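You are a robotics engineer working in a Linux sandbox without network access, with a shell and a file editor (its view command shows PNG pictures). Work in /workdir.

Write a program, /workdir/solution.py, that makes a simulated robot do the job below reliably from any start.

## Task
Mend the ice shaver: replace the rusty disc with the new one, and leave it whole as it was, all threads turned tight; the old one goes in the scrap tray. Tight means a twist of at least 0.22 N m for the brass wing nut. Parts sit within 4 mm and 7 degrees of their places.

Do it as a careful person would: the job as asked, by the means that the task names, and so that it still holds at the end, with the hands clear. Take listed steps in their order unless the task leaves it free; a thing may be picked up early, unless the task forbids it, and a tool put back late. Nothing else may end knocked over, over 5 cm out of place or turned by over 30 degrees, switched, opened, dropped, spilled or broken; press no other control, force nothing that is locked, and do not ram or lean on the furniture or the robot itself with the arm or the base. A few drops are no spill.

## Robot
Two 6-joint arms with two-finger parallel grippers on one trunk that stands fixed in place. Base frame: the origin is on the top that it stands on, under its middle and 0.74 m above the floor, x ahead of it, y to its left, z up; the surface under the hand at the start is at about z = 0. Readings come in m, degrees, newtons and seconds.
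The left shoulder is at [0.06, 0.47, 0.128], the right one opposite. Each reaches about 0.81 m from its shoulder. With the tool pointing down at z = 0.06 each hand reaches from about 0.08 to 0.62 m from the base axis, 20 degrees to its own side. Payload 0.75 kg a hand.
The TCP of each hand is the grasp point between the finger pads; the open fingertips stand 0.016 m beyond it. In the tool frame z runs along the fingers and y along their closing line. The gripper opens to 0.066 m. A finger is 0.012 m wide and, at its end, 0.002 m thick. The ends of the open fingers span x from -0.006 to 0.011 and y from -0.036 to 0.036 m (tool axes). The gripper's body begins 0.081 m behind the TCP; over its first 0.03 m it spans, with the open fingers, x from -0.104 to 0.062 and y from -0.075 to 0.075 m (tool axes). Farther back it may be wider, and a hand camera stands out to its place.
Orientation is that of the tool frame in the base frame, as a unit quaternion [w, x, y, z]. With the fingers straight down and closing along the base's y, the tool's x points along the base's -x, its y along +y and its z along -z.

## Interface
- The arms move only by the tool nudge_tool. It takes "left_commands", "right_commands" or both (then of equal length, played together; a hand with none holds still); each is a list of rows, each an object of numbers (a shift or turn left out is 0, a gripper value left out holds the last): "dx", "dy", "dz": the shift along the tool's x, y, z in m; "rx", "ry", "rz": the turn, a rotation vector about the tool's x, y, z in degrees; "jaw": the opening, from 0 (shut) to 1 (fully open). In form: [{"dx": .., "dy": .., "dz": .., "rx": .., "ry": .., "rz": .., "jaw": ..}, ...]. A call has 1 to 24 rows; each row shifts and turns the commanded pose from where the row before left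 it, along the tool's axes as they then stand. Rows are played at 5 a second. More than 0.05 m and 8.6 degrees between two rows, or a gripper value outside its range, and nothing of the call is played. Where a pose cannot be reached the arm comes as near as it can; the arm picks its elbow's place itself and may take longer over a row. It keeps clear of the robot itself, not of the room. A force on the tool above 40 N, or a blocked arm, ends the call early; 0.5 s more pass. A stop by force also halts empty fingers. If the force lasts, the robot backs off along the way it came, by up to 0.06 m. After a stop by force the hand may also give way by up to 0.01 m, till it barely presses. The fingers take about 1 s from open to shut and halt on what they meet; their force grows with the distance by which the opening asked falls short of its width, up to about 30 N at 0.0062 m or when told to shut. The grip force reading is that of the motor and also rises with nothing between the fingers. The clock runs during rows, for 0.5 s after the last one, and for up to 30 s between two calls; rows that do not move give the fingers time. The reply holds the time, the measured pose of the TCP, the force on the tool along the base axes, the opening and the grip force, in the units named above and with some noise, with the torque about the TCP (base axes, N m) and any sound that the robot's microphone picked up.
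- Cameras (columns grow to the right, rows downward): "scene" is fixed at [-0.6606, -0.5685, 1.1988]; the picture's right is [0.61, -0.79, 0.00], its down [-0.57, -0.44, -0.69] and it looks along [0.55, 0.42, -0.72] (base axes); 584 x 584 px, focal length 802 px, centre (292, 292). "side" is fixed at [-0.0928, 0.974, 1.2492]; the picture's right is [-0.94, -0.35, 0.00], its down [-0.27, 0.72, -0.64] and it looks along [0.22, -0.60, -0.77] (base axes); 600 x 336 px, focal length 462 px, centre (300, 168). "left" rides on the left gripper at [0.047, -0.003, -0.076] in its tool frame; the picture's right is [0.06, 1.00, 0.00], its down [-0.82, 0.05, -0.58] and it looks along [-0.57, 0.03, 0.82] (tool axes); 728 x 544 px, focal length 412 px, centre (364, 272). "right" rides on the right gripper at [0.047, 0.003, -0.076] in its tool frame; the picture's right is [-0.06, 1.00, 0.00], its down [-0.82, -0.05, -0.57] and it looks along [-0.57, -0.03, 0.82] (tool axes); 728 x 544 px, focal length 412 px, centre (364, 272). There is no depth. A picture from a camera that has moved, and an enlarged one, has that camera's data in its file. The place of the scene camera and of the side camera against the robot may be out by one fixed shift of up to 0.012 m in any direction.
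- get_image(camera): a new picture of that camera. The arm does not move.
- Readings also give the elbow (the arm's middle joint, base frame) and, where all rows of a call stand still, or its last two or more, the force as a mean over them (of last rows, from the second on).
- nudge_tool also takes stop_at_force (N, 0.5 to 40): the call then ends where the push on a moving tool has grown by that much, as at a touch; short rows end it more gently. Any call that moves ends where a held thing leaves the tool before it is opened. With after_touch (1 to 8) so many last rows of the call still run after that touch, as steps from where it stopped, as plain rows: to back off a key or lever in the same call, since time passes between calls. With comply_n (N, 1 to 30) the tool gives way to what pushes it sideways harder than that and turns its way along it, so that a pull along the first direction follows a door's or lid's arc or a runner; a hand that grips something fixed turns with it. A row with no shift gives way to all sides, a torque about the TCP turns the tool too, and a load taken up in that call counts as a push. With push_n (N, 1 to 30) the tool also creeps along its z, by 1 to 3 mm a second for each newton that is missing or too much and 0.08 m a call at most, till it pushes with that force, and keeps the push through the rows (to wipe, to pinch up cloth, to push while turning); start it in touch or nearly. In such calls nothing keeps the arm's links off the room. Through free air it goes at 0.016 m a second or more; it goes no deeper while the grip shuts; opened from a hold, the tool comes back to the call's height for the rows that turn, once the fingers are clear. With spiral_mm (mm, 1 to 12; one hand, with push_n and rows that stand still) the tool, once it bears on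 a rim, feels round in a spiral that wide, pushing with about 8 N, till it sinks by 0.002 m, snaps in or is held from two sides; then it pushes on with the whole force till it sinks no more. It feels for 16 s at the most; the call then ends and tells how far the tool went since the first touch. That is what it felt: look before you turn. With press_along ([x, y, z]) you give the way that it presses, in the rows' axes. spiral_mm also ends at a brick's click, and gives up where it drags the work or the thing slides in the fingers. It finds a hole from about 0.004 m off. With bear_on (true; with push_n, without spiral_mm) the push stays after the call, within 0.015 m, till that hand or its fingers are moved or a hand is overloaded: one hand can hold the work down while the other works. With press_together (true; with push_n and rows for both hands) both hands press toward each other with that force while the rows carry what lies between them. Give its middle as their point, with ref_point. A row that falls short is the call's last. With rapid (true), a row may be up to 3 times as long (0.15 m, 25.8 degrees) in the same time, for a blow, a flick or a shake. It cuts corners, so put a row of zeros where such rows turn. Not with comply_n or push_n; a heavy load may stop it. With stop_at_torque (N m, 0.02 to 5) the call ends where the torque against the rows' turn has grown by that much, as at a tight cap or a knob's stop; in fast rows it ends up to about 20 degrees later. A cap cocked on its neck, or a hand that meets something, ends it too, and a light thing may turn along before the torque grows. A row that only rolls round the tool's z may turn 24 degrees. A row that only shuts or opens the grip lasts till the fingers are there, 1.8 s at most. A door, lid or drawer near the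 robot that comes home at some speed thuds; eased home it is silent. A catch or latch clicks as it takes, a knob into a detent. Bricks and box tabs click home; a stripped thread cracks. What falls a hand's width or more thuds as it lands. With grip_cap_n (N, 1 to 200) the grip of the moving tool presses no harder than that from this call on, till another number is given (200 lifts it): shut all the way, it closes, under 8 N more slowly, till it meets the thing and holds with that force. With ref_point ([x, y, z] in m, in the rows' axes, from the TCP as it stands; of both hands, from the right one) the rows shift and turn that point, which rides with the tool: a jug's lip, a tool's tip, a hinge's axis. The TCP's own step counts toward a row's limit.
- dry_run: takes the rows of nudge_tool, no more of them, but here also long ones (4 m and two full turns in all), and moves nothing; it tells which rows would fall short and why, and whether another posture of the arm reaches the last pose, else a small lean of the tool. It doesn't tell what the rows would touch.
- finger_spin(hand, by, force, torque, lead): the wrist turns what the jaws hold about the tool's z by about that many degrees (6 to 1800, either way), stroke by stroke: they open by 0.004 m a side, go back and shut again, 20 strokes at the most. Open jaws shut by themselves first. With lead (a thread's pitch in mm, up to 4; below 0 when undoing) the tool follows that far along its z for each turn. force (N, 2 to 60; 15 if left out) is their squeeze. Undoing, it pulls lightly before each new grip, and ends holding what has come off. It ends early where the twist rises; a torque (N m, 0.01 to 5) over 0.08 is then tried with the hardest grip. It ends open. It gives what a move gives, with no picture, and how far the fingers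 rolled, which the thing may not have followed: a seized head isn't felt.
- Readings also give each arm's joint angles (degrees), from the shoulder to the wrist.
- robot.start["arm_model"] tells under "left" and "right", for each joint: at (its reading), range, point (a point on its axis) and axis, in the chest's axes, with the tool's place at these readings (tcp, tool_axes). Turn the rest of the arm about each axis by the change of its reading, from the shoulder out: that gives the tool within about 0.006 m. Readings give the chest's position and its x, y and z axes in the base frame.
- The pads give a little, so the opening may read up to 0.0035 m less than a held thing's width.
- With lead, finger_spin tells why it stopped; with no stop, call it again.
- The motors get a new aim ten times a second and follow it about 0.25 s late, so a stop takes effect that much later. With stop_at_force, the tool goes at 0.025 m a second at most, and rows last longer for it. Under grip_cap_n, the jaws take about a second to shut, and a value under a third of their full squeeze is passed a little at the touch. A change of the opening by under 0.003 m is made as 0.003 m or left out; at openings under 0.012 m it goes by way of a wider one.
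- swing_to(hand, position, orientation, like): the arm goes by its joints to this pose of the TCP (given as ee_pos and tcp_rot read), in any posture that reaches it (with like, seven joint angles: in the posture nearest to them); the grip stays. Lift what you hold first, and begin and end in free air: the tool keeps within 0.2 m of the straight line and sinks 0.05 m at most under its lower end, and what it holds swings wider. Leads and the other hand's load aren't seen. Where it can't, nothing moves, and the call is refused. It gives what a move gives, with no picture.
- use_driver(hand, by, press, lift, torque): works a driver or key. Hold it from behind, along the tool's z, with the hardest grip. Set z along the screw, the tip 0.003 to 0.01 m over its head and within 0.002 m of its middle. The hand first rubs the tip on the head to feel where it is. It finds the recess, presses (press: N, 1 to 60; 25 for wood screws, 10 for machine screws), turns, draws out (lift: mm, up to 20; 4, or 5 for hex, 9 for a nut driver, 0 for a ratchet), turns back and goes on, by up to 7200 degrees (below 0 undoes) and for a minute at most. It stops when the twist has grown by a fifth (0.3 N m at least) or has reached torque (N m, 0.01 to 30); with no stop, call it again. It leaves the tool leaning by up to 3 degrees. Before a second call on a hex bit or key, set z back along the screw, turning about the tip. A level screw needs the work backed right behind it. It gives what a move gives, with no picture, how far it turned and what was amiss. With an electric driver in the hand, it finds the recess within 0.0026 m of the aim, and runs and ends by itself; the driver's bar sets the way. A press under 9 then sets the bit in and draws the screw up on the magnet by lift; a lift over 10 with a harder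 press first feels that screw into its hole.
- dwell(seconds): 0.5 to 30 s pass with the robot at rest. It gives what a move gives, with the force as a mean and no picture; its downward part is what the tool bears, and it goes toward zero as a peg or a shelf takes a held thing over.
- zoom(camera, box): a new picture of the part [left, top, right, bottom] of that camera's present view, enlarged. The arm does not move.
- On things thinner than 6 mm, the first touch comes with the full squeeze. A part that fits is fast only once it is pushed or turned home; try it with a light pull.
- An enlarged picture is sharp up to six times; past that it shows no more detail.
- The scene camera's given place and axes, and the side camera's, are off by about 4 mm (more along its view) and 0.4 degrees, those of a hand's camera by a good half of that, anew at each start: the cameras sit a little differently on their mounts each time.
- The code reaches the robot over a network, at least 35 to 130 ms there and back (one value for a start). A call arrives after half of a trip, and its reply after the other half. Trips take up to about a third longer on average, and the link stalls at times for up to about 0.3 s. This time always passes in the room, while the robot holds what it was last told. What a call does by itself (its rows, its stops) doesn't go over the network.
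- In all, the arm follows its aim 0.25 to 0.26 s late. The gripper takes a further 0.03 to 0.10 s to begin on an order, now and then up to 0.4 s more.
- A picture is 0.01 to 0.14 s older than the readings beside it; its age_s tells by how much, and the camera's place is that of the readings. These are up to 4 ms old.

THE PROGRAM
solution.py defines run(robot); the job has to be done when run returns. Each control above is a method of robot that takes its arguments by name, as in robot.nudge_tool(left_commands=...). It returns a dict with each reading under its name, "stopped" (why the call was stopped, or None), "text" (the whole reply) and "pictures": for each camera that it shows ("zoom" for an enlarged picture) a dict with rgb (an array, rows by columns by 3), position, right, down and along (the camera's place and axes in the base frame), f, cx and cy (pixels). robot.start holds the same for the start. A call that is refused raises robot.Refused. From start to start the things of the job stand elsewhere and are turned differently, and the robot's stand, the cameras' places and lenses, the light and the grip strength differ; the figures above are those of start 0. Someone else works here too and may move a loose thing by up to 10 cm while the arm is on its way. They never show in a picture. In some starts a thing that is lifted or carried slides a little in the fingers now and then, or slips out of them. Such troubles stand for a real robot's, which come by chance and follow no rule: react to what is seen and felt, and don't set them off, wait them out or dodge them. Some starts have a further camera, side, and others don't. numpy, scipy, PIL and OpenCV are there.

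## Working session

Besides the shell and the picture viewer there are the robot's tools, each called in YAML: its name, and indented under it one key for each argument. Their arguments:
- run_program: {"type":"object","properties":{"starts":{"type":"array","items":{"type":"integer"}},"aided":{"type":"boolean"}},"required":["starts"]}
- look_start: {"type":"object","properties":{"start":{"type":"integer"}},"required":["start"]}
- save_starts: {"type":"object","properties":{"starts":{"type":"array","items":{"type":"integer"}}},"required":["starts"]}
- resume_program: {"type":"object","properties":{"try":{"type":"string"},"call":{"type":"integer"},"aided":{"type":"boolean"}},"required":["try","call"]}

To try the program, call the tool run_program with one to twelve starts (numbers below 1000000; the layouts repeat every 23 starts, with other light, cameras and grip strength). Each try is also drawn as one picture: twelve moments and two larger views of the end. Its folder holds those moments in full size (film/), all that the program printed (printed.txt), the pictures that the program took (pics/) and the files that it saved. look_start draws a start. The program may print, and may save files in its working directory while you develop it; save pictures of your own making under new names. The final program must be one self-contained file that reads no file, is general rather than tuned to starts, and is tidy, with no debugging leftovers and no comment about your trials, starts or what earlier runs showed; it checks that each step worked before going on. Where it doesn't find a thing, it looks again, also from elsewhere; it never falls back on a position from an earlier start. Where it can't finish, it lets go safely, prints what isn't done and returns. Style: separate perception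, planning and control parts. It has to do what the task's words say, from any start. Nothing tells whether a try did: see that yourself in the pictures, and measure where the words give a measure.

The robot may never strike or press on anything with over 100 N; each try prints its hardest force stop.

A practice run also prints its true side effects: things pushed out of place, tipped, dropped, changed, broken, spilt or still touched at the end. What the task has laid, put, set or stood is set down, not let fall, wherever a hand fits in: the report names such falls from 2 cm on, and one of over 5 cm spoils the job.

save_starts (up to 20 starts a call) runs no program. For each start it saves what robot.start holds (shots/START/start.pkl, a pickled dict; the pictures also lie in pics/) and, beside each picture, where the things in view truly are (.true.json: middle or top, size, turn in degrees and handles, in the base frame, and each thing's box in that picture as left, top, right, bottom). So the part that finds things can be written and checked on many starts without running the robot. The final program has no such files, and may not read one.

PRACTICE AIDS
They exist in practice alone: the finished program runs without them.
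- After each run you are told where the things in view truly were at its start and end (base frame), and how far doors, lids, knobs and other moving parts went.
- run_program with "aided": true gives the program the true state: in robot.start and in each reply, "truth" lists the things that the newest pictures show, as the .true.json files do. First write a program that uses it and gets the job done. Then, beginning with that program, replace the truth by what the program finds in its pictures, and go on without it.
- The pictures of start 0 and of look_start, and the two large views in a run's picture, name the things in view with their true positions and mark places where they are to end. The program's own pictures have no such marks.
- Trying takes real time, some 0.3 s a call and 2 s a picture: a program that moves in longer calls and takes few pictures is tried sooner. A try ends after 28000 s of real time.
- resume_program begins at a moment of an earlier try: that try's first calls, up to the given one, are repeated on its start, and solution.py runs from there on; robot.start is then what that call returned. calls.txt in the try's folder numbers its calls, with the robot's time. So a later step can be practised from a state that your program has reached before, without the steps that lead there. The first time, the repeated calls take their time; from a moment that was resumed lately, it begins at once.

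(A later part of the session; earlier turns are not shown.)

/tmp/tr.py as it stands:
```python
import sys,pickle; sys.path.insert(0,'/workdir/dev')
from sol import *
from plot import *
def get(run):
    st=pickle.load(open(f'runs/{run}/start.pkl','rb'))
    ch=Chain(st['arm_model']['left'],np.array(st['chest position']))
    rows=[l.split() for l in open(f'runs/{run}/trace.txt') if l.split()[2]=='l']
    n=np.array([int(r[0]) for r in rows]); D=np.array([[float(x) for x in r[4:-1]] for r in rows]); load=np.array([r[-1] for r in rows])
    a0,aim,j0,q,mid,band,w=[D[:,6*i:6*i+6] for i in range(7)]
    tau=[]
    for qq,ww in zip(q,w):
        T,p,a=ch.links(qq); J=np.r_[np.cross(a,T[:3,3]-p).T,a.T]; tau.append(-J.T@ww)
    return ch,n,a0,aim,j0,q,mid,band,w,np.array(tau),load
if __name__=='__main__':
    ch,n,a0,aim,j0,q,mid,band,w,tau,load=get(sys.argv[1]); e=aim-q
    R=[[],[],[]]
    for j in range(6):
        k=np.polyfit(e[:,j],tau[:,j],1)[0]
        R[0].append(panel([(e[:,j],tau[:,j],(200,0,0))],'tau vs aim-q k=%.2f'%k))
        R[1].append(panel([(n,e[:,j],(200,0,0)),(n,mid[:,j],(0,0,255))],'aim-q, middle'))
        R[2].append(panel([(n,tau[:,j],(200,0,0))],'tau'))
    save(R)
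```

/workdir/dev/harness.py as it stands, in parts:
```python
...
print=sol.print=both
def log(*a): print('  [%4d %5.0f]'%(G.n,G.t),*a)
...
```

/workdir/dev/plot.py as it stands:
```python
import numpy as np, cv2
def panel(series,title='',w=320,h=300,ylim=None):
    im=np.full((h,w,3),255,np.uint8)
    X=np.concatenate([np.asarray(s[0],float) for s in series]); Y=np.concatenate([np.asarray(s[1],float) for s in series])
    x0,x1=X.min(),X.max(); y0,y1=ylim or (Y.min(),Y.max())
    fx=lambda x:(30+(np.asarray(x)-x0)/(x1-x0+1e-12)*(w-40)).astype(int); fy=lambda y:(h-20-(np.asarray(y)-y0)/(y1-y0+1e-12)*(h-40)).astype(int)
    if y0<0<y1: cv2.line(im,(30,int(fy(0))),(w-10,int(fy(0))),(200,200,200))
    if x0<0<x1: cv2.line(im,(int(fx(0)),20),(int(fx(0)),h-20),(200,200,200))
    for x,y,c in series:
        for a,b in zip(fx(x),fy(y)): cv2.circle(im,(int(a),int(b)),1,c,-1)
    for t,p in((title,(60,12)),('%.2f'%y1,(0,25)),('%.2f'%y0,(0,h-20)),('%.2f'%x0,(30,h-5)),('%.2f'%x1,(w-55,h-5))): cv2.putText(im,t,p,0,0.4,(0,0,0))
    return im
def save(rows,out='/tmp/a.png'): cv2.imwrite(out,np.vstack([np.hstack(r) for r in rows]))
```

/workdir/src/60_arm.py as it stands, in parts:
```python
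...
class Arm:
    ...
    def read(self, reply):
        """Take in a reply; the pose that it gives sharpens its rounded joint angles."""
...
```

View /workdir/runs/036_start230/film.png

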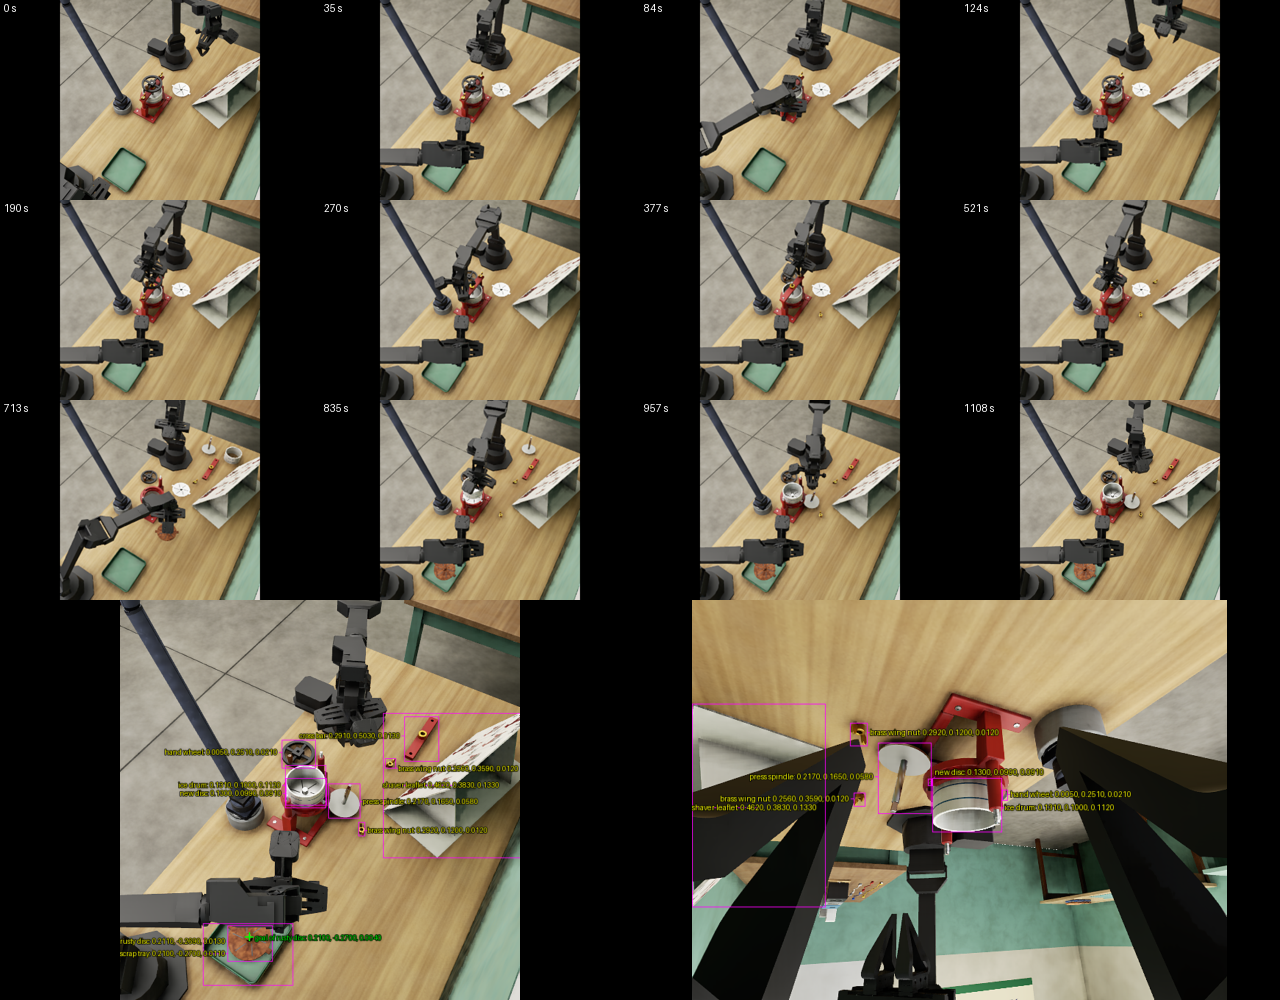

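```bash
cd /workdir && ./lg 036_start230 590 720 260; cat dev/replay.py | head -40
```

```text
  [ 590   849] measure l ice drum  (1.1 0.5 85.6 y0.3 t0.1) true(1 0 86 y0 t0) err(0.1 0.5 -0.5 y0) grip (47.3 -3.6 48.9 h-90.5 t0.4) dT [ 0.3  0.7 -0.4  0.2 -0.1  0.2] dW [-0.5 -0.1 -0.2] | frame 0.93/457 drum 0.98/416 disc 0.99/212 0.5s
  [ 594   852] measure l ice drum  (1.2 0.1 85.7 y0.3 t0.2) true(1 0 86 y0 t0) err(0.3 0.2 -0.4 y0) dT [-0.1 -0.6  1.0 -0.0  0.0 -0.3] dW [-0.0 -0.0  0.1] | frame 0.91/478 drum 0.97/509 disc 0.98/194 0.5s
== 13 fit the press spindle (call 594, 781 s real)
  [ 596   864] travel l (78.3 545.3 200.3 h-91.3 t0.2) 2 calls miss [-1.5 -1.2 -1.0  0.4  0.8  0.0] 0.2s
  [ 597   864] locate l press spindle True (77.9 548.6 -0.7 y-0.1 t0.1) true(78 547 0 y0 t0) err(-0.2 1.7 -0.3 y-0) | spind 1.00/81 0.2s
  [ 600   868] travel l (77.8 545.8 140.8 h-90.1 t0.1) 2 calls miss [-0.1  0.2 -2.4 -0.7  0.4  0.1] 0.1s
  [ 601   868] locate l press spindle True (77.7 548.2 -1.0 y0.4 t0.3) true(78 547 0 y0 t0) err(-0.2 1.5 -0.5 y0) | spind 0.97/114 0.2s
  [ 602   869] settle 1 [-0.5  0.3  0.5 -0.2  0.1  0.0]
  [ 605   872] feel_to True (79.2 545.3 112.2 h-89.8 t0.6) F[ 0.9 -0.3  4.4] lagz [ 1.1  0.6  0.3] Fz [ 4.2  5.3  4.4] xy [-1.3  0.6]
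  [ 607   873] settle 2 [-0.1 -0.1  0.3  0.0  0.2  0.1]
  [ 608   874] jaws 7.4 (78.1 545.8 110.2 h-89.8 t0.4) F[ 0.4 -0.6  0.8]
  [ 610   876] check_load l press spindle True (77.8 547.4 47.1 y0.5 t0.3) true(78 546 48 y0 t0) err(-0.2 1.7 -1.5 y0) grip (-0.1 -3.0 111.5 h-90.0 t0.3) | spind 0.98/132 0.2s
  [ 613   888] STOPPED stopped in row 19 (left hand): the held thing left the tool; the commanded pose is now the measured one | time_s: 888.2 / left_ee_pos: [0.2079, 0.1381, 0.279] / left_tcp_rot: [0.01, 0.713, 0.701, -0.014] / left_force: [0.1, 1.1, 0.3] / l
  [ 613   888] travel l (-0.1 -3.0 269.5 h-90.0 t0.3) 3 calls miss [-82.2 -42.9  -7.5   0.0   1.0  -0.1] 0.2s
    stopped in row 19 (left hand): the held thing left the tool; the commanded pose is now the measured one
  [ 618   895] travel l (0.0 30.0 290.0 h-90.0 t0.0) 2 calls miss [ 2.4 -0.0  1.8 -0.4  0.1  0.1] 0.1s
  [ 620   895] measure l press spindle FAIL (0.0 0.0 92.0 y0.0 t0.0) true(84 65 -3 y-2 t9) err(-84.0 -65.0 88.4 y2) dT [-0.3 -0.6  0.5  0.2 -0.0 -0.1] dW [ 0.6  0.2  0.0] | 0.84 0.32 0.34 0.34 0.30 RUMMAGE best 0.51/181 13.3s
  [ 624   895] spot  press spindle (81.5 65.2 -0.2 y-0.1 t0.2) | 0.12 0.15 0.76 0.75 0.77 0.82 0.70 0.69 0.73 /41 0.6s
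  [ 626   913] travel l (81.2 62.9 201.3 h-90.1 t0.2) 2 calls miss [-0.6 -0.2 -0.8  0.1  0.1 -0.1] 0.1s
  [ 627   913] locate l press spindle True (76.5 64.5 0.9 y-29.8 t0.2) true(84 65 -3 y-2 t9) err(-7.4 -0.4 -2.6 y-28) | 0.70 0.68 0.35 0.70 0.70 0.69 0.68 0.69 0.69 /84 0.7s
  [ 630   920] travel l (75.2 62.1 142.4 h-119.8 t0.2) 2 calls miss [-0.8 -0.6  0.1  0.2  0.1  0.1] 0.1s
  [ 631   920] locate l press spindle True (75.7 65.3 3.0 y-25.3 t1.0) true(84 65 -3 y-2 t9) err(-7.6 0.9 -0.5 y-23) | 0.70 0.69 0.70 0.66 0.64 0.64 0.62 0.69 /120 0.5s
  [ 632   921] settle 1 [-0.9  0.5 -1.0 -0.1  0.0  0.4]
  [ 635   923] feel_to False (76.8 62.4 129.3 h-115.2 t1.5) F[ 1.4 -2.3 19.0] lagz [ 0.8 -0.1 -6.5] Fz [  4.0  11.5  19.0] xy [-1.0  1.5]
    the fingers met something at the press spindle
  [ 641   928] feel_to True (76.9 63.1 167.2 h-114.9 t1.3) F[ 0.1 -1.1 -6.5] lagz [ 2.5  1.9  1.7  2.6  2.3] Fz [-6.4 -6.7 -5.4 -6.2 -6.5] xy [ 0.1 -1.0]
  [ 643   931] travel l (76.5 64.6 204.5 h-115.3 t1.0) 2 calls miss [ 1.0 -2.3  2.5 -0.5 -0.3 -0.1] 0.1s
  [ 644   931] locate l press spindle True (76.1 65.1 2.6 y36.8 t0.3) true(84 65 -3 y-2 t9) err(-7.7 0.3 -1.0 y39) | 0.75 0.75 0.75 0.72 0.76 0.71 0.74 0.72 /88 0.5s
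  [ 647   939] travel l (78.4 63.0 144.1 h-53.2 t0.3) 2 calls miss [ 0.4  0.8 -0.8  0.4 -0.3  0.1] 0.1s
  [ 648   939] locate l press spindle True (75.9 65.9 4.1 y50.3 t0.3) true(84 65 -3 y-2 t9) err(-8.4 1.1 0.5 y-38) | 0.75 0.74 0.75 0.77 0.76 0.70 0.73 0.72 /117 0.6s
  [ 652   944] travel l (77.6 64.3 145.6 h-39.7 t0.3) 3 calls miss [-0.2 -0.5  0.1  0.2  0.1 -0.0] 0.1s
  [ 653   944] locate l press spindle True (76.8 65.5 2.8 y-63.1 t0.6) true(84 65 -3 y-2 t9) err(-6.8 1.0 -0.7 y29) | 0.68 0.68 0.21 0.71 0.71 0.70 0.72 0.73 0.70 /119 0.7s
  [ 658   958] travel l (74.9 65.1 144.3 h-153.1 t0.6) 4 calls miss [-0.7  0.4 -0.5 -0.1  0.0  0.2] 0.2s
  [ 659   958] locate l press spindle True (76.3 65.8 5.2 y-60.5 t1.1) true(84 65 -3 y-2 t9) err(-6.7 1.3 1.6 y32) | spind 0.82/118 0.2s
  [ 660   959] settle 1 [-0.3  0.1  0.7 -0.2  0.2  0.5]
  [ 663   961] feel_to True (75.8 64.5 118.7 h-150.3 t1.4) F[ 1.6 -0.9  6.4] lagz [ 0.1  0.5  0.0] Fz [ 4.7  4.1  6.4] xy [-0.1  0.8]
  [ 665   963] settle 2 [ 0.1  0.4 -0.1  0.1 -0.2 -0.1]
  [ 666   964] jaws 0.0 (75.5 64.9 116.8 h-150.4 t1.3) F[ 0.7 -1.5 -0.4]
    the fingers did not close on the press spindle as they should
  [ 673   970] feel_to True (74.0 64.8 157.0 h-150.4 t1.4) F[ 0.6 -2.2 -4.9] lagz [ 0.2 -0.1 -0.6 -0.0 -0.1] Fz [-6.0 -5.5 -6.9 -7.3 -4.9] xy [ 0.8 -0.5]
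  [ 675   973] travel l (76.8 65.8 206.7 h-150.5 t1.1) 2 calls miss [ 1.4 -1.8  1.8 -0.3 -0.4  0.0] 0.1s
  [ 676   973] locate l press spindle True (76.9 65.7 4.3 y-60.3 t0.1) true(85 65 -3 y-2 t9) err(-8.0 0.7 0.8 y32) | spind 0.81/81 0.2s
  [ 679   978] travel l (74.4 64.2 145.8 h-150.3 t0.1) 2 calls miss [-0.2  0.6 -1.3  0.1  0.1 -0.0] 0.1s
  [ 680   978] locate l press spindle True (76.7 65.4 5.4 y-61.1 t0.5) true(85 65 -3 y-2 t9) err(-7.8 0.5 1.8 y31) | spind 0.79/115 0.2s
  [ 681   979] settle 1 [-0.4 -0.1  0.1 -0.1  0.1 -0.3]
  [ 684   981] feel_to True (75.3 64.4 118.8 h-151.2 t0.4) F[ 0.3 -1.6  4.5] lagz [-0.0  0.3  0.1] Fz [ 4.9  3.9  4.5] xy [-0.2 -0.4]
  [ 685   982] settle 1 [-0.2  0.0  0.5 -0.1  0.2  0.1]
  [ 686   983] jaws 0.0 (75.3 64.1 116.3 h-151.2 t0.4) F[ 1.9 -1.1  1.1]
    the fingers did not close on the press spindle as they should
  [ 692   988] feel_to True (74.1 65.6 154.6 h-151.4 t0.3) F[ 0.9 -2.0 -6.2] lagz [ 1.1  0.9  1.8  1.7] Fz [-6.1 -6.5 -6.6 -6.2] xy [ 0.7 -1.5]
  [ 694   991] travel l (75.7 64.1 206.9 h-151.1 t0.5) 2 calls miss [ 0.3 -2.7  2.6 -0.2 -0.1  0.3] 0.1s
  [ 695   991] locate l press spindle True (77.5 65.6 4.8 y-61.4 t0.2) true(85 65 -3 y-2 t9) err(-7.3 0.7 1.2 y31) | spind 0.82/83 0.2s
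  [ 698   996] travel l (75.3 64.3 146.3 h-151.4 t0.2) 2 calls miss [-0.4  0.9  0.1  0.1  0.3  0.1] 0.1s
  [ 699   996] locate l press spindle True (77.0 65.5 5.4 y-61.4 t0.7) true(85 65 -3 y-2 t9) err(-7.4 0.7 1.8 y31) | spind 0.78/118 0.2s
  [ 701   998] settle 2 [ 0.9  0.4 -0.3  0.0  0.1  0.2]
  [ 705  1001] feel_to True (75.8 64.7 119.5 h-151.2 t0.9) F[ 0.1 -1.1  3.9] lagz [-0.4 -0.1 -1.2 -0.6] Fz [ 5.3  4.2  5.2  3.9] xy [-0.2 -0.2]
  [ 706  1001] settle 1 [-0.3 -0.2 -0.7  0.1 -0.1 -0.4]
  [ 707  1003] jaws 0.0 (75.8 64.7 117.6 h-151.1 t0.8) F[-0.2 -2.0 -1.3]
    the fingers did not close on the press spindle as they should
  [ 713  1008] feel_to True (75.4 65.5 157.6 h-151.2 t0.8) F[ 0.9 -0.5 -6.0] lagz [ 0.0  0.1 -0.3  0.0] Fz [-7.3 -6.8 -6.1 -6.0] xy [ 0.4 -0.7]
  [ 715  1011] travel l (76.3 64.7 206.9 h-151.4 t0.7) 2 calls miss [ 0.2 -1.7  1.3  0.0  0.2  0.1] 0.1s
  [ 716  1011] locate l press spindle True (77.6 65.6 4.4 y-61.6 t0.1) true(86 65 -3 y-2 t9) err(-8.3 0.6 0.8 y30) | spind 0.80/82 0.2s
  [ 719  1015] travel l (75.1 64.2 145.9 h-151.6 t0.1) 2 calls miss [-0.5  0.5 -0.2  0.3 -0.0  0.1] 0.1s
  [ 720  1015] locate l press spindle True (77.3 65.7 5.4 y29.7 t0.7) true(86 65 -3 y-2 t9) err(-8.0 0.8 1.8 y32) | 0.77 0.78 0.78 0.76 0.75 0.76 0.76 0.77 /121 0.6s
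"""replay.py RUN CALL... : re-run the looks at these calls with the present code and draw them to /tmp/a.png"""
import sys,glob,os; sys.path.insert(0,'/workdir/dev')
from harness import *
from PIL import Image
def overlay(pic,groups,others=(),scale=1.3,spacing=3):
    im=cv2.resize(pic.rgb.astype(np.uint8),None,fx=scale,fy=scale,interpolation=cv2.INTER_CUBIC)
    cols=[(0,255,255),(0,255,0),(255,0,255),(60,120,255),(255,255,255),(255,255,0),(255,128,0)]
    for k,b in enumerate(groups):
        if not any(s.trust>0 for s in b.solids): continue
        e,_=visible_edges(pic,[b],[g for g in groups if g is not b]+list(others),spacing)
        for p in (pic.project(e.point)+0.5)*scale-0.5:
            cv2.circle(im,(int(round(p[0]*16)),int(round(p[1]*16))),8,cols[k%len(cols)],-1,cv2.LINE_AA,4)
    return im
def sheet(ims,cols,out='/tmp/a.png',maxw=1900):
    h=max(i.shape[0] for i in ims);w=max(i.shape[1] for i in ims); cols=min(cols,len(ims))
    W=np.zeros((h*((len(ims)+cols-1)//cols),w*cols,3),np.uint8)
    for k,i in enumerate(ims): W[(k//cols)*h:(k//cols)*h+i.shape[0],(k%cols)*w:(k%cols)*w+i.shape[1]]=i
    if W.shape[1]>maxw: W=cv2.resize(W,None,fx=maxw/W.shape[1],fy=maxw/W.shape[1],interpolation=cv2.INTER_AREA)
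    Image.fromarray(W).save(out)
def picfile(run,n):
    calls=[int(l.split()[0]) for l in open(run+'/calls.txt') if l.split() and l.split()[-1] in('get_image','zoom')]
    files=sorted((f for f in glob.glob(run+'/pics/*.png') if not os.path.basename(f).startswith('000')),key=lambda f:int(os.path.basename(f).split('_')[0]))
    return dict(zip(calls[::-1],files[::-1]))[n]
class Fake:
    def __init__(s,run,pics): s.run,s.pics=run,list(pics)
    def get_image(s,**k):
        n,c,d=s.pics.pop(0); G.n=n
        return {'pictures':{c:{**d,'rgb':np.array(Image.open(picfile(s.run,n)).convert("RGB"))}}}
    zoom=get_image
def rundir(r): return glob.glob(f'/workdir/runs/{r}*')[0] if not os.path.isdir(r) else r
def load(f):
    run=os.path.dirname(os.path.dirname(f))
    blob,pics,G.truth,G.origin=pickle.load(open(f,'rb')); e,name,a=pickle.loads(blob)
    e.__dict__.setdefault('random',np.random.default_rng(0)); e.link.robot=Fake(run,pics); e.link.start=pickle.load(open(run+'/start.pkl','rb'))
    for n,b in e.bench.bodies.items():
        if n in PARTS: e.bench.put(n,b.pose)
    return e,name,a
def replay(f):
    e,name,a=load(f)
    try: getattr(e,name)(*a)
```

```bash
cd /workdir && cat > /tmp/st.py <<'E'
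import glob,re,collections,numpy as np
D=collections.defaultdict(list)
for f in glob.glob('runs/03[46]_*/log.txt'):
    for l in open(f):
        m=re.search(r'locate (\w) (.*?) (True|False) .*?\| (.*)',l)
        if not m: continue
        t=re.search(r'true\(.*? t(\d+)\)',l)
        s=re.findall(r'(\d\.\d\d)',m[4])
        one='/' in m[4].split()[1] if len(m[4].split())>1 else False
        sh=float(s[0]) if one and len(s)==1 else max(map(float,s))
        D[m[2]].append((sh,int(t[1]) if t else -1,f[5:17],l[3:8]))
for k,v in D.items():
    a=np.array([x[0] for x in v if x[1]<=1])
    print(k,len(v),np.percentile(a,[0,1,5,25,50]).round(2),[x for x in v if x[1]>1][:5])
E
python3 /tmp/st.py; sed -n 40,80p dev/replay.py; cat exp/askew.py
```

```text
hand wheel 70 [0.76 0.77 0.81 0.86 0.89] []
right wing nut 76 [0.96 0.97 0.97 0.99 0.99] [(0.89, 90, '036_start231', ' 960 '), (0.98, 90, '036_start231', ' 964 ')]
left wing nut 71 [0.93 0.95 0.96 0.98 0.99] []
cross bar 68 [0.74 0.75 0.77 0.82 0.87] []
press spindle 90 [0.96 0.97 0.97 0.98 0.99] [(0.7, 9, '036_start230', ' 627 '), (0.7, 9, '036_start230', ' 631 '), (0.76, 9, '036_start230', ' 644 '), (0.77, 9, '036_start230', ' 648 '), (0.73, 9, '036_start230', ' 653 ')]
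ice drum 70 [0.93 0.93 0.95 0.98 0.99] []
rusty disc 93 [0.88 0.89 0.9  0.92 0.96] []
scrap tray 46 [0.68 0.7  0.72 0.77 0.8 ] []
new disc 46 [0.93 0.93 0.95 0.97 0.98] []
    try: getattr(e,name)(*a)
    except Failure as x: print('   ',x)
    return e,name,a
def drawn(fitted):
    pictures,scene,names,movers,reach,r=fitted
    B={n:Body(b.solids,moved(b.pose,[m for m in movers if n in m.bodies])) for n,b in scene.items()}
    return [overlay(p.seen_from(moved(p.camera,[m for m in movers if p in m.pictures])),[B[n] for n in names],[b for n,b in B.items() if n not in names]) for p in pictures]
def snap(run,call): return [f for f in sorted(glob.glob(rundir(run)+'/snaps/*.pkl')) if int(os.path.basename(f)[:4])<=call][-1]
if __name__=='__main__':
    ims=[]
    for c in sys.argv[2:]:
        f=snap(sys.argv[1],int(c)) if '_' not in c else glob.glob(rundir(sys.argv[1])+f'/snaps/*{c}*')[0]
        e,name,a=replay(f)
        if G.fits: ims+=drawn(G.fits[-1] if name in('measure','check_load') else max(G.fits,key=lambda x:overall(x[5].values()).share))
    sheet(ims,2)
# practice experiment: let go of parts just over the shaver, and recover
import re
start=int(re.search(r'start(\d+)',os.getcwd()).group(1)); rng=np.random.default_rng(start)
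class D: target=None; n=0
OFF={WHEEL:(.003,.012),BAR:(.003,.012),SPINDLE:(.004,.016),DRUM:(.004,.014),OLD_DISC:(.005,.022),NUTS[0]:(.002,.006),NUTS[1]:(.002,.006)}
UPTO={WHEEL:.01,BAR:.01,SPINDLE:.03,DRUM:.06,OLD_DISC:.06,NUTS[0]:.005,NUTS[1]:.005}
_park=sol.Worker.park
def park(s,arm,taker=None):
    if arm.load.name==D.target and D.n>0 and over_shaver(arm.carried):
        D.n-=1; name=D.target; part=PARTS[name]
        off=turn(rng.uniform(0,360)*UP)[:,0]*rng.uniform(*OFF[name])+UP*(part.entry+.012+rng.uniform(0,UPTO[name]))
        goal=shifted(part.home@pose(yaw=wrap(yaw_of(arm.carried),part.period)),off)
        goal=shifted(arm.tool,position(goal)-position(arm.carried))
        arm.move(raised(arm.tool,max(0,height_of(goal)-height_of(arm.tool)))); arm.move(goal); at=arm.carried
        arm.jaws(arm.width+.012); arm.move(raised(arm.tool,.04)); arm.jaws(0)
        ts=[]
        for cam in ('right','left','scene'):
            job.link.picture(cam); ts+=[t for t in G.truth if t['name']==TN.get(name,name)]
        ts.sort(key=lambda t:norm((np.array(t['centre'])-G.origin-position(at))[:2])+(1 if name in NUTS and abs(t['centre'][2]-.174)<.002 else 0))
        D.t=t=ts[0] if ts else None
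        print('DROP %s from %s -> %s'%(name,fmt(at),t and '%s tilt %d yaw %d'%((np.array(t['centre'])-G.origin)*1000,t['tilt'],wrap(t['yaw']+90))))
        raise Stopped('dropped')
    return _park(s,arm,taker)
sol.Worker.park=park
steps=job.steps(); order=[WHEEL,NUTS[1],NUTS[0],BAR,SPINDLE,DRUM,OLD_DISC]
plan=[(0,0,0,1,1,1,3),(0,0,0,0,0,2,3),(1,0,0,0,2,0,3),(0,1,1,1,0,0,3)][start%4]
for i,(title,step) in enumerate(steps[:10]):
    pickle.dump((job,i,G.n,G.origin,job.link.start),open('state_%d.pkl'%i,'wb'))
    print('== %d %s (call %d)'%(i,title,G.n))
    if i>=3: D.target=order[i-3]; D.n=plan[i-3]
    job.TRIES=4+D.n
    if not job.attempt(step):
        print('NOT RECOVERED',title); t=D.t
        if t is None or job.left.load: break
        c=(np.array(t['centre'])-G.origin)*1000
        if c[2]>62 and norm(c[:2])<120: break
        job.back_off(); job.bench.bodies.pop(D.target,None)
        job.bench.bodies['junk%d'%i]=Body([lathe(25 if D.target in NUTS else 70,0,max(2,2*c[2]),DARK,trust=0)],pose(c/1000*[1,1,0]))
else: print('ALL OFF')
```

```bash
cd /workdir && ./lg 036_start229 118 140 260; echo; ./lg 036_start231 405 445 240; echo;  ./lg 036_start231 955 985 240
```

```text
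  [ 118   224] settle 1 [ 0.8 -0.3  1.1 -0.4 -0.0 -0.2]
  [ 121   226] feel_to True (0.5 -76.3 184.0 h-90.1 t0.2) F[  2.7 -20.2   4.7] lagz [ 1.5  0.7  0.2] Fz [ 4.9  5.1  4.7] xy [-0.5 -1.7]
  [ 131   234] settle 10 [-0.3 -0.5  3.2 -0.4 -0.0 -0.3]
    the hand does not come to rest where it should
  [ 137   239] feel_to True (0.1 -77.4 218.0 h-90.0 t0.5) F[-2.9 17.9 -8.6] lagz [ 0.9 -0.1 -0.8  0.6  0.6] Fz [-6.4 -6.8 -7.3 -7.3 -8.6] xy [ 0.1 -0.3]
  [ 140   242] travel l (0.0 -78.0 212.2 h-90.4 t0.0) 2 calls miss [ 0.1  0.4 -0.2 -0.1 -0.0  0.1] 0.1s

  [ 405   597] feel_to True (47.8 -2.9 138.6 h-90.2 t0.2) F[ 0.6 -1.6  4.0] lagz [ 0.1  0.3 -0.7] Fz [ 4.3  4.8  4.0] xy [ 0.0 -0.0]
  [ 406   598] settle 1 [-0.1  0.2 -1.0  0.1  0.0  0.2]
  [ 407   599] jaws 1.9 (47.9 -3.1 136.8 h-90.2 t0.2) F[-0.4  2.0  0.0]
  [ 410   601] measure l ice drum  (0.0 1.5 103.4 y-1.3 t0.5) true(0 0 104 y0 t0) err(-0.1 1.3 -0.7 y-1) grip (47.7 -2.4 52.1 h-89.1 t0.8) dT [-0.5  1.1  0.8 -0.4 -0.1 -0.1] dW [-0.4  0.2 -0.1] | frame 0.91/452 drum 0.94/530 disc 0.97/328 0
  [ 411   601] check_load l ice drum True (-0.1 1.5 102.5 y-1.1 t0.9) true(0 0 104 y0 t0) err(-0.1 1.1 -1.6 y-1) grip (47.6 -2.1 53.1 h-89.3 t1.2) | drum 0.90/223 0.2s
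  [ 411   601] parking (249.5 59.5 -1.0 y-30.7 t0.0) 0.1s
  [ 413   606] STOPPED stopped in row 11 (left hand): the held thing left the tool; the commanded pose is now the measured one | time_s: 606.3 / left_ee_pos: [0.2638, 0.0822, 0.1814] / left_tcp_rot: [0.026, 0.783, 0.622, 0.013] / left_force
  [ 413   606] travel l (289.3 33.3 102.2 h-120.0 t1.2) 2 calls miss [153.0  42.1 -79.9  -0.3  -0.2 -18.6] 0.2s
    stopped in row 11 (left hand): the held thing left the tool; the commanded pose is now the measured one
  [ 418   614] travel l (0.0 30.0 290.0 h-90.0 t0.0) 2 calls miss [ 0.3  0.7  0.3  0.0  0.6 -0.0] 0.1s
  [ 420   614] measure l ice drum FAIL (0.0 0.0 86.0 y0.0 t0.0) true(0 0 127 y0 t0) err(0.0 0.0 -41.1 y0) dT [-0.1 -0.1  0.5  0.0  0.0 -0.0] dW [ 0.4 -0.1  0.7] | 0.65 0.38 0.37 0.37 0.38 RUMMAGE best 0.46/445 20.8s
  [ 424   614] spot  ice drum (214.5 4.3 0.2 y-7.5 t0.1) | drum 0.96/151 ; drum 0.18/36 ; drum 0.03/94 ; drum 0.96/151 0.4s
  [ 426   640] travel l (261.7 -5.0 140.2 h-97.5 t0.1) 2 calls miss [ 1.3  1.6 -0.5  0.1 -0.2  0.1] 0.1s
  [ 427   640] locate l ice drum True (212.8 5.7 -0.8 y-0.0 t0.1) true(0 0 127 y0 t0) err(212.8 5.7 -127.9 y-0) | drum 0.92/139 ; drum 0.93/140 ; drum 0.93/140 0.4s
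== 9 take off the rusty disc (call 427, 597 s real)
  [ 430   647] travel l (-0.2 -2.3 135.7 h-90.3 t0.5) 2 calls miss [-0.7 -0.6  2.0  0.0  0.2  0.0] 0.1s
  [ 432   647] measure l rusty disc  (0.0 0.0 82.1 y-0.0 t0.2) true(0 0 82 y0 t0) err(-0.0 0.1 -0.3 y-0) dT [ 0.0  0.2 -0.2  0.1 -0.0  0.0] dW [ 0.6 -0.3 -0.1] | frame 0.90/765 disc 0.98/531 0.5s
  [ 434   649] settle 2 [ 0.7  0.3 -1.0  0.1  0.2 -0.2]
  [ 438   652] feel_to True (0.3 -2.4 109.2 h-90.1 t0.5) F[ 0.0 -1.6  4.9] lagz [-1.1 -1.0 -1.4 -1.6] Fz [ 4.0  5.4  5.0  4.9] xy [-0.4 -0.4]
  [ 440   653] settle 2 [ 0.0 -0.1  0.5  0.1  0.2  0.1]
  [ 441   655] jaws 15.2 (0.0 -2.6 105.1 h-90.1 t0.5) F[ 1.2 -6.0  0.4]
  [ 444   657] measure l rusty disc  (0.5 0.6 104.3 y0.1 t0.3) true(0 0 82 y0 t0) err(0.5 0.6 21.9 y0) grip (-0.2 -2.3 23.1 h-90.2 t0.3) dT [-0.3  0.1 -0.3  0.0 -0.0  0.1] dW [ 0.0  0.3  0.1] | frame 0.90/567 disc 0.94/587 0.5s
  [ 445   657] check_load l rusty disc True (0.5 0.6 104.3 y0.1 t0.3) true(0 0 82 y0 t0) err(0.5 0.6 21.9 y0) grip (-0.3 -2.2 23.1 h-90.1 t0.6) | disc 0.91/379 0.2s
  [ 445   657] parking (141.6 -108.4 -0.7 y-59.9 t0.0) 0.2s

  [ 957  1205] measure l left wing nut  (0.0 78.0 162.3 y46.0 t0.0) true(0 78 162 y46 t0) err(0.0 0.0 -0.5 y-0) dT [-0.2 -0.1  0.0 -0.0  0.0 -0.1] dW [ 0.1  0.1 -0.1] | 0.87 0.85 0.86 0.85 0.85 /143 1.4s
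== 16 fit the right wing nut (call 957, 1128 s real)
  [ 959  1212] travel l (178.2 21.7 109.1 h-113.0 t0.1) 2 calls miss [ 1.7 -1.1  0.7 -0.2 -0.2 -0.1] 0.2s
  [ 960  1212] locate l right wing nut True (193.3 20.6 6.6 y17.0 t90.0) true(203 27 -6 y36 t90) err(-0.6 0.1 -1.3 y-19) | 0.05 0.29 0.27 0.29 0.34 RUMMAGE best 0.89/75 6.0s
  [ 963  1224] travel l (202.6 27.3 45.6 h-144.0 t0.0) 2 calls miss [ 1.7 -0.3  1.2 -0.3 -0.0 -0.1] 0.1s
  [ 964  1224] locate l right wing nut True (193.4 20.9 8.0 y17.2 t90.0) true(203 27 -6 y36 t90) err(-0.6 0.5 -0.0 y-19) | rnut 0.98/106 0.2s
  [ 966  1226] settle 2 [ 0.3 -0.3  1.6 -0.4 -0.0 -0.0]
  [ 969  1228] feel_to True (203.0 27.4 20.2 h-143.9 t0.1) F[ 2.5 -1.4  3.5] lagz [-0.7 -1.1 -1.4] Fz [ 3.9  4.7  3.5] xy [-0.3  0.3]
  [ 970  1229] settle 1 [ 0.0 -0.4 -0.5 -0.0 -0.0 -0.1]
  [ 971  1231] jaws 1.5 (202.3 27.9 17.3 h-143.9 t0.2) F[ 4.6 -5.6 -0.2]
    the fingers did not close on the right wing nut as they should
  [ 978  1237] feel_to True (201.7 28.6 56.2 h-144.1 t0.7) F[ 0.5 -1.0 -7.0] lagz [ 2.1  3.1  2.8  2.4  1.0] Fz [-5.7 -7.2 -6.6 -6.7 -7.0] xy [ 0.8 -0.5]
  [ 980  1239] travel l (202.7 27.6 106.9 h-143.9 t0.1) 2 calls miss [ 1.2  0.0  2.1 -0.3 -0.0  0.3] 0.1s
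  [ 981  1239] locate l right wing nut True (185.6 14.8 -0.5 y-53.2 t0.0) true(186 14 0 y-53 t0) err(-0.5 0.8 -1.3 y-0) | 0.12 0.97 0.31 1.00 0.56 0.54 0.31 0.33 0.36 0.37 0.36 0.36 0.39 0.52 0.59 /61 0.9s
  [ 984  1244] travel l (185.5 14.8 49.0 h-143.2 t0.0) 2 calls miss [-0.7 -0.5 -1.3  0.1 -0.1 -0.2] 0.1s
  [ 985  1244] locate l right wing nut True (185.1 14.8 -0.7 y-52.7 t0.1) true(186 14 0 y-53 t0) err(-0.9 0.8 -1.5 y0) | rnut 0.99/83 0.2s
```

```bash
cd /workdir && cat dev/tr.py; python3 - <<'E'
import numpy as np
np.set_printoptions(precision=2,suppress=True,linewidth=220)
for l in open('/workdir/runs/036_start229/trace.txt'):
    w=l.split(); n=int(w[0])
    if 112<=n<=152:
        v=np.array(list(map(float,w[4:-1])))
        print(n,w[3],'aim',v[6:12],'j',v[18:24],'mid',v[24:30],'band',v[30:36],'F',v[36:39])
E
```

```text
import sys,glob,numpy as np
np.set_printoptions(precision=2,suppress=True,linewidth=220,floatmode='fixed',sign=' ')
d=glob.glob('/workdir/runs/'+sys.argv[1]+'*')[0]; a,b=int(sys.argv[2]),int(sys.argv[3])
for l in open(d+'/trace.txt'):
    p=l.split(); n=int(p[0])
    if a<=n<=b:
        v=np.array(p[4:-1],float); a0,a1,j0,j1,m,bd=v[:36].reshape(6,6); F=v[36:39]
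        print(n,p[3],'dAim',(a1-a0)[:5],'dJ',(j1-j0)[:5],'aim-j',(a1-j1)[:5],'mid',m[1:3],'band',bd[1:3],'F',np.round(F,1))
112 4 aim [ 56.21 -13.45 119.81   0.56  70.19 -31.61] j [ 55.65 -12.48 120.37   0.53  69.42 -31.86] mid [ 0.48 -0.3  -0.04  0.14  0.57  0.14] band [0.09 0.57 0.54 0.06 0.28 0.11] F [-0.2 -0.9 -5.7]
114 31 aim [ 82.91  32.97  41.07   0.79 104.16  -4.93] j [ 82.45  33.38  40.76   0.25 104.19  -5.37] mid [ 0.48 -0.39 -0.02  0.14  0.5   0.14] band [0.09 0.57 0.54 0.06 0.28 0.11] F [-1.2 18.5 -8.2]
115 1 aim [82.64 30.16 47.6   1.08 99.36 -4.79] j [ 82.43  32.54  45.98   0.41 100.05  -5.11] mid [ 0.39 -0.9   0.72  0.43 -0.18  0.3 ] band [0.09 0.57 0.54 0.06 0.28 0.11] F [  2.5 -22.8   5.9]
118 1 aim [82.55 29.05 49.07  1.27 98.45 -5.23] j [82.39 31.27 47.76  0.66 99.01 -5.11] mid [ 0.31 -1.67  1.03  0.58 -0.38  0.22] band [0.09 0.57 0.54 0.06 0.28 0.11] F [  2.9 -22.4   7.3]
119 1 aim [82.48 28.36 51.8   1.26 96.09 -5.45] j [82.36 30.36 51.05  0.69 96.42 -5.15] mid [ 0.27 -1.65  0.87  0.56 -0.32  0.14] band [0.09 0.57 0.54 0.06 0.28 0.16] F [  2.3 -20.3   4.9]
120 1 aim [82.48 28.06 53.79  1.26 94.41 -5.45] j [82.31 30.14 52.76  0.68 94.97 -5.18] mid [ 0.27 -1.65  0.87  0.56 -0.32  0.14] band [0.09 0.57 0.54 0.06 0.28 0.16] F [  2.3 -21.7   5.1]
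121 1 aim [82.58 27.82 55.66  1.26 92.78 -5.46] j [82.24 29.81 54.67  0.69 93.39 -5.27] mid [ 0.27 -1.65  0.87  0.56 -0.32  0.14] band [0.09 0.57 0.54 0.06 0.28 0.16] F [  2.7 -20.2   4.7]
122 1 aim [82.68 29.07 54.77  1.25 92.64 -5.11] j [82.25 29.78 54.74  0.72 92.76 -5.27] mid [ 0.27 -1.65  0.87  0.56 -0.32  0.14] band [0.09 0.57 0.54 0.06 0.28 0.16] F [ 0.   1.4 -0.4]
123 1 aim [82.7  28.27 56.42  1.27 92.29 -5.18] j [82.24 29.77 56.12  0.79 92.23 -5.32] mid [ 0.29 -1.52  0.77  0.56 -0.04  0.14] band [0.1  0.65 0.6  0.06 0.28 0.16] F [ 2.2 -8.6  0.1]
124 1 aim [82.73 29.34 54.36  1.31 93.79 -5.21] j [82.24 29.75 54.71  0.78 93.42 -5.26] mid [ 0.33 -1.52  0.4   0.56  0.19  0.14] band [0.1  0.65 0.39 0.06 0.28 0.16] F [-1.8 12.5 -6. ]
125 1 aim [82.65 29.55 54.26  1.32 93.12 -5.14] j [82.29 29.8  54.26  0.83 93.32 -5.19] mid [ 0.36 -1.25  0.27  0.56  0.16  0.14] band [0.1  0.65 0.46 0.06 0.26 0.16] F [-0.3  5.6 -0.8]
126 1 aim [82.64 28.79 55.85  1.28 92.51 -5.33] j [82.28 29.84 55.51  0.76 92.43 -5.21] mid [ 0.36 -1.03  0.39  0.56  0.12  0.14] band [0.1  0.65 0.46 0.06 0.28 0.16] F [  1.2 -10.7   4.4]
127 1 aim [82.65 29.71 54.4   1.32 93.66 -5.15] j [82.26 30.14 54.23  0.73 93.78 -5.21] mid [ 0.36 -1.03  0.21  0.57  0.26  0.08] band [0.1  0.65 0.36 0.05 0.28 0.16] F [-3.  15.5 -6. ]
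128 1 aim [82.67 29.79 54.98  1.28 93.2  -5.4 ] j [82.29 30.17 54.63  0.71 93.18 -5.25] mid [ 0.36 -1.06  0.32  0.57  0.03  0.08] band [0.1  0.65 0.29 0.05 0.14 0.16] F [ 0.6 -4.9  4.6]
129 1 aim [82.67 29.16 54.36  1.28 93.49 -5.42] j [82.28 30.17 54.65  0.74 93.27 -5.2 ] mid [ 0.36 -1.04  0.23  0.57  0.07  0.04] band [0.1  0.65 0.24 0.05 0.12 0.16] F [-0.6  1.8 -3.9]
130 1 aim [82.67 29.16 54.2   1.28 93.39 -5.49] j [82.3  30.18 53.82  0.69 93.56 -5.19] mid [ 0.36 -1.04  0.13  0.57  0.08 -0.02] band [0.1  0.65 0.29 0.05 0.12 0.16] F [-0.7 11.5 -6.7]
131 1 aim [82.68 28.22 55.62  1.26 92.76 -5.3 ] j [82.29 30.2  54.99  0.66 92.89 -5.2 ] mid [ 0.36 -1.04  0.46  0.57  0.08 -0.1 ] band [0.1  0.65 0.29 0.05 0.12 0.16] F [  3.  -20.8   4.8]
132 1 aim [82.65 29.06 55.41  1.23 92.94 -5.3 ] j [82.28 30.13 55.16  0.7  92.67 -5.21] mid [ 0.36 -1.14  0.42  0.57  0.05 -0.1 ] band [0.1  0.71 0.27 0.05 0.14 0.16] F [  1.8 -13.9   4.8]
133 1 aim [82.63 29.91 53.43  1.27 94.54 -5.3 ] j [82.29 30.13 53.81  0.58 94.02 -5.2 ] mid [ 0.36 -1.14  0.42  0.57  0.05 -0.1 ] band [0.1  0.71 0.27 0.05 0.14 0.16] F [-2.4 15.6 -6.4]
134 1 aim [82.63 30.18 51.42  1.32 96.27 -5.29] j [82.34 30.48 51.49  0.63 96.11 -5.16] mid [ 0.36 -1.14  0.42  0.57  0.05 -0.1 ] band [0.1  0.71 0.27 0.05 0.14 0.16] F [-2.4 15.2 -6.8]
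135 1 aim [82.52 30.55 49.26  1.33 98.07 -5.29] j [82.31 30.98 48.96  0.66 98.19 -5.16] mid [ 0.36 -1.14  0.42  0.57  0.05 -0.1 ] band [0.1  0.71 0.27 0.05 0.14 0.16] F [-3.7 16.8 -7.3]
136 1 aim [82.51 31.02 46.91  1.33 99.95 -5.28] j [82.28 31.36 47.03  0.65 99.83 -5.12] mid [ 0.36 -1.14  0.42  0.57  0.05 -0.1 ] band [0.1  0.71 0.27 0.05 0.14 0.16] F [-2.1 17.7 -7.3]
137 1 aim [ 82.61  31.6   44.34   1.33 101.94  -5.43] j [ 82.28  32.11  44.18   0.65 101.88  -5.1 ] mid [ 0.36 -1.14  0.42  0.57  0.05 -0.1 ] band [0.1  0.71 0.27 0.05 0.14 0.16] F [-2.9 17.9 -8.6]
138 2 aim [ 82.65  30.97  44.6    1.22 101.93  -5.2 ] j [ 82.28  32.13  43.97   0.7  102.06  -5.1 ] mid [ 0.36 -1.14  0.42  0.57  0.05 -0.1 ] band [0.1  0.71 0.27 0.05 0.14 0.16] F [-2.2 11.7 -6.9]
139 4 aim [ 82.65  29.68  46.34   1.27 100.39  -5.67] j [ 82.29  31.71  45.46   0.71 100.91  -5.46] mid [ 0.36 -1.14  0.42  0.57  0.05 -0.1 ] band [0.1  0.71 0.27 0.05 0.14 0.16] F [  2.3 -23.1   7.2]
140 1 aim [82.65 29.35 47.51  1.27 99.33 -5.48] j [ 82.3   31.55  46.24   0.73 100.    -5.46] mid [ 0.36 -1.2   0.49  0.57 -0.1  -0.07] band [0.1  0.74 0.31 0.05 0.23 0.16] F [  3.8 -21.9   7.4]
143 1 aim [82.65 29.05 48.74  1.29 98.44 -5.53] j [82.3  30.97 47.9   0.73 98.97 -5.47] mid [ 0.36 -1.36  0.77  0.57 -0.31 -0.07] band [0.1  0.74 0.31 0.05 0.23 0.16] F [  3.4 -21.3   7.7]
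144 1 aim [82.66 28.66 50.56  1.29 96.8  -5.2 ] j [82.33 30.62 49.72  0.7  97.29 -5.46] mid [ 0.36 -1.25  0.63  0.57 -0.3  -0.07] band [0.1  0.74 0.31 0.05 0.23 0.16] F [  3.1 -22.    5.6]
145 1 aim [82.66 28.38 52.21  1.29 95.42 -5.21] j [82.33 30.38 51.07  0.67 96.08 -5.48] mid [ 0.36 -1.25  0.63  0.57 -0.3  -0.07] band [0.1  0.74 0.31 0.05 0.23 0.16] F [  3.4 -20.3   6.5]
146 1 aim [82.67 28.15 53.77  1.34 94.1  -5.21] j [82.33 30.17 52.85  0.7  94.57 -5.48] mid [ 0.36 -1.25  0.63  0.57 -0.3  -0.07] band [0.1  0.74 0.31 0.05 0.23 0.16] F [  3.4 -21.2   5. ]
147 1 aim [82.67 27.97 55.24  1.29 92.8  -5.22] j [82.33 29.81 54.62  0.7  93.2  -5.49] mid [ 0.36 -1.25  0.63  0.57 -0.3  -0.07] band [0.1  0.74 0.31 0.05 0.23 0.16] F [  2.3 -21.8   4.1]
148 1 aim [82.68 29.44 55.65  1.26 92.44 -5.56] j [82.34 29.79 55.04  0.75 92.73 -5.49] mid [ 0.36 -1.25  0.63  0.57 -0.3  -0.07] band [0.1  0.74 0.31 0.05 0.23 0.16] F [-0.9  5.3 -0.9]
149 2 aim [82.7  28.6  55.47  1.31 92.57 -5.55] j [82.33 29.81 55.09  0.74 92.61 -5.49] mid [ 0.36 -1.19  0.43  0.57 -0.16 -0.07] band [0.1  0.77 0.31 0.05 0.23 0.16] F [  1.3 -13.6   4.9]
150 6 aim [ 82.7   28.6   55.47   1.31  92.57 129.85] j [ 82.36  29.76  55.09   0.72  92.53 129.06] mid [ 0.36 -1.19  0.43  0.57 -0.16 -0.07] band [0.1  0.77 0.31 0.05 0.23 0.16] F [ 0.  -1.1  0.1]
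151 2 aim [ 82.72  28.57  55.53   1.29  92.37 129.  ] j [ 82.37  29.77  55.13   0.73  92.37 129.3 ] mid [ 0.36 -1.19  0.43  0.57 -0.16 -0.07] band [0.1  0.77 0.31 0.05 0.23 0.16] F [  1.4 -14.    4.6]
152 9 aim [ 82.72  28.57  55.53   1.29  92.37 -54.22] j [ 82.41  29.7   55.1    0.56  92.7  -53.68] mid [ 0.36 -1.19  0.43  0.57 -0.16 -0.07] band [0.1  0.77 0.31 0.05 0.23 0.16] F [ 0.4 -1.2 -0.4]
```

```bash
cd /workdir && python3 - <<'E'
import glob,re,os
seen=set()
for d in sorted(glob.glob('runs/0*')):
    f=d+'/log.txt' if os.path.exists(d+'/log.txt') else d+'/printed.txt'
    if not os.path.exists(f): continue
    L=open(f).read().split('\n'); step=''
    for i,l in enumerate(L):
        if '== ' in l[:12]: step=l.split('(')[0]
        if 'STOPPED' in l and 'held thing left' in l:
            m=re.search(r'(left|right)_ee_pos: \[(.*?)\]',l)
            print(d[5:],step[:34],l[3:13],m and m[2], 'DONE' if any(x.startswith('DONE') or ': DONE' in x for x in L) else '')
E
ls runs | wc -l; cat exp/drop.py
```

```text
022_start8 == 12 fit the ice drum   654   877 0.3751, 0.4157, 0.1025 
023_start10 == 11 fit the new disc   503   696 0.2491, 0.3668, 0.0748 DONE
023_start11 == 14 fit the cross bar   743   949 0.2601, 0.4136, 0.148 DONE
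023_start12 == 4 take off the right wing nut   190   294 0.0892, 0.0497, 0.2028 
027_start12 == 4 take off the right wing nut   221   349 0.0746, 0.0513, 0.1903 
027_start17 == 4 take off the right wing nut   206   344 0.1306, 0.0223, 0.2182 DONE
027_start6 == 17 fit the hand wheel  1091  1420 -0.0343, 0.2535, 0.0738 DONE
028_start107 == 4 take off the right wing nut   199   322 0.1328, 0.0324, 0.2002 
028_start110 == 3 take off the hand wheel    98   198 0.0005, 0.2289, 0.0766 
028_start112 == 7 take off the press spindle   382   565 0.1305, 0.0432, 0.2247 
028_start113 == 7 take off the press spindle   357   579 0.0766, 0.0873, 0.2279 
034_start202 == 13 fit the press spindle   631   880 0.2769, 0.5371, 0.1606 DONE
034_start209 == 17 fit the hand wheel  1075  1306 0.266, 0.2225, 0.0774 DONE
034_start212 == 9 take off the rusty disc   440   641 0.1281, 0.0919, 0.1528 
034_start212 == 9 take off the rusty disc   465   665 0.1575, 0.0296, 0.2196 
035_start215 == 5 take off the left wing nut   430   606 0.1266, 0.125, 0.2108 
035_start221 == 7 take off the press spindle   383   564 0.1307, 0.0998, 0.2733 
036_start230 == 13 fit the press spindle   613   888 0.2079, 0.1381, 0.279 
036_start231 == 8 take off the ice drum   413   606 0.2638, 0.0822, 0.1814 DONE
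103
# practice experiment: let go of parts during take-off, and note where they come to rest
import re
start=int(re.search(r'start(\d+)',os.getcwd()).group(1)); rng=np.random.default_rng(start)
class D: target=None; origin=None; dist=0; done=False
_lift=sol.Worker.lift
def lift(s,arm,name):
    D.origin=position(arm.tool); return _lift(s,arm,name)
sol.Worker.lift=lift
_s=sol.Arm.send
def send(s,rows,aims,**k):
    if s.side=='left' and s.load and s.load.name==D.target and not D.done and D.origin is not None and len(aims)==len(rows):
        far=[norm(position(s.links(a)[0])-D.origin)>D.dist for a in aims]
        if any(far):
            i=far.index(True); rows=[dict(r) for r in rows[:i+2]]; rows[max(i-1,0)]['jaw']=min(1,(s.width+0.008)/OPENING); D.done=True
            _s(s,rows,aims[:i+2]); log('DROPPED',D.target,'%.0f'%(D.dist*1000),fmt(s.carried)); s.jaws(0)
            raise Stopped('dropped')
    return _s(s,rows,aims,**k)
sol.Arm.send=send
steps=job.steps(); order=[WHEEL,NUTS[1],NUTS[0],BAR,SPINDLE,DRUM,OLD_DISC]
firsts=globals().get('FIRSTS',[0,0,1,3,4,5]); first=firsts[start%len(firsts)]
for i,(title,step) in enumerate(steps[:10]):
    pickle.dump((job,i,G.n,G.origin,job.link.start),open('state_%d.pkl'%i,'wb'))
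    print('== %d %s (call %d)'%(i,title,G.n))
    D.target=order[i-3] if i-3>=first else None; D.done=False; D.origin=None
    D.dist=rng.uniform(.035,.12)
    try: step(); continue
    except Failure as e:
        if not D.done: print('failed',e); break
    name=D.target; D.target=None; at=job.left.carried
    job.link.robot.dwell(seconds=1.5); job.back_off(); job.worker.travel(job.left,VIEWS['left'][0]); ts=[]
    for cam in ('left','right','scene'):
        job.link.picture(cam); ts+=[t for t in G.truth if t['name']==TN.get(name,name)]
    ts.sort(key=lambda t:norm((np.array(t['centre'])-G.origin-position(at))[:2])+(1 if name in NUTS and abs(t['centre'][2]-.174)<.002 else 0))
    pickle.dump((job,i,G.n,G.origin,job.link.start),open('dropped_%d.pkl'%i,'wb'))
    if not ts: print('DROP',name,fmt(at),'unseen'); break
    t=ts[0]; c=(np.array(t['centre'])-G.origin)*1000
    print('DROP %s d%.0f from %s -> %s tilt %d yaw %d (call %d)'%(name,D.dist*1000,fmt(at),c,t['tilt'],wrap(t['yaw']+90),G.n))
    if c[2]>62 and norm(c[:2])<120:
        if t['tilt']>5 or not job.attempt(step): break
    else:
        job.bench.bodies.pop(name,None); job.bench.unsure.discard(name)
        if t['tilt']<5: job.bench.put(name,pose(c/1000*[1,1,0],yaw=t['yaw']+90))
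        else: job.bench.bodies['junk%d'%i]=Body([lathe(25 if name in NUTS else 70,0,2*c[2],DARK,trust=0)],pose(c/1000*[1,1,0]))
```

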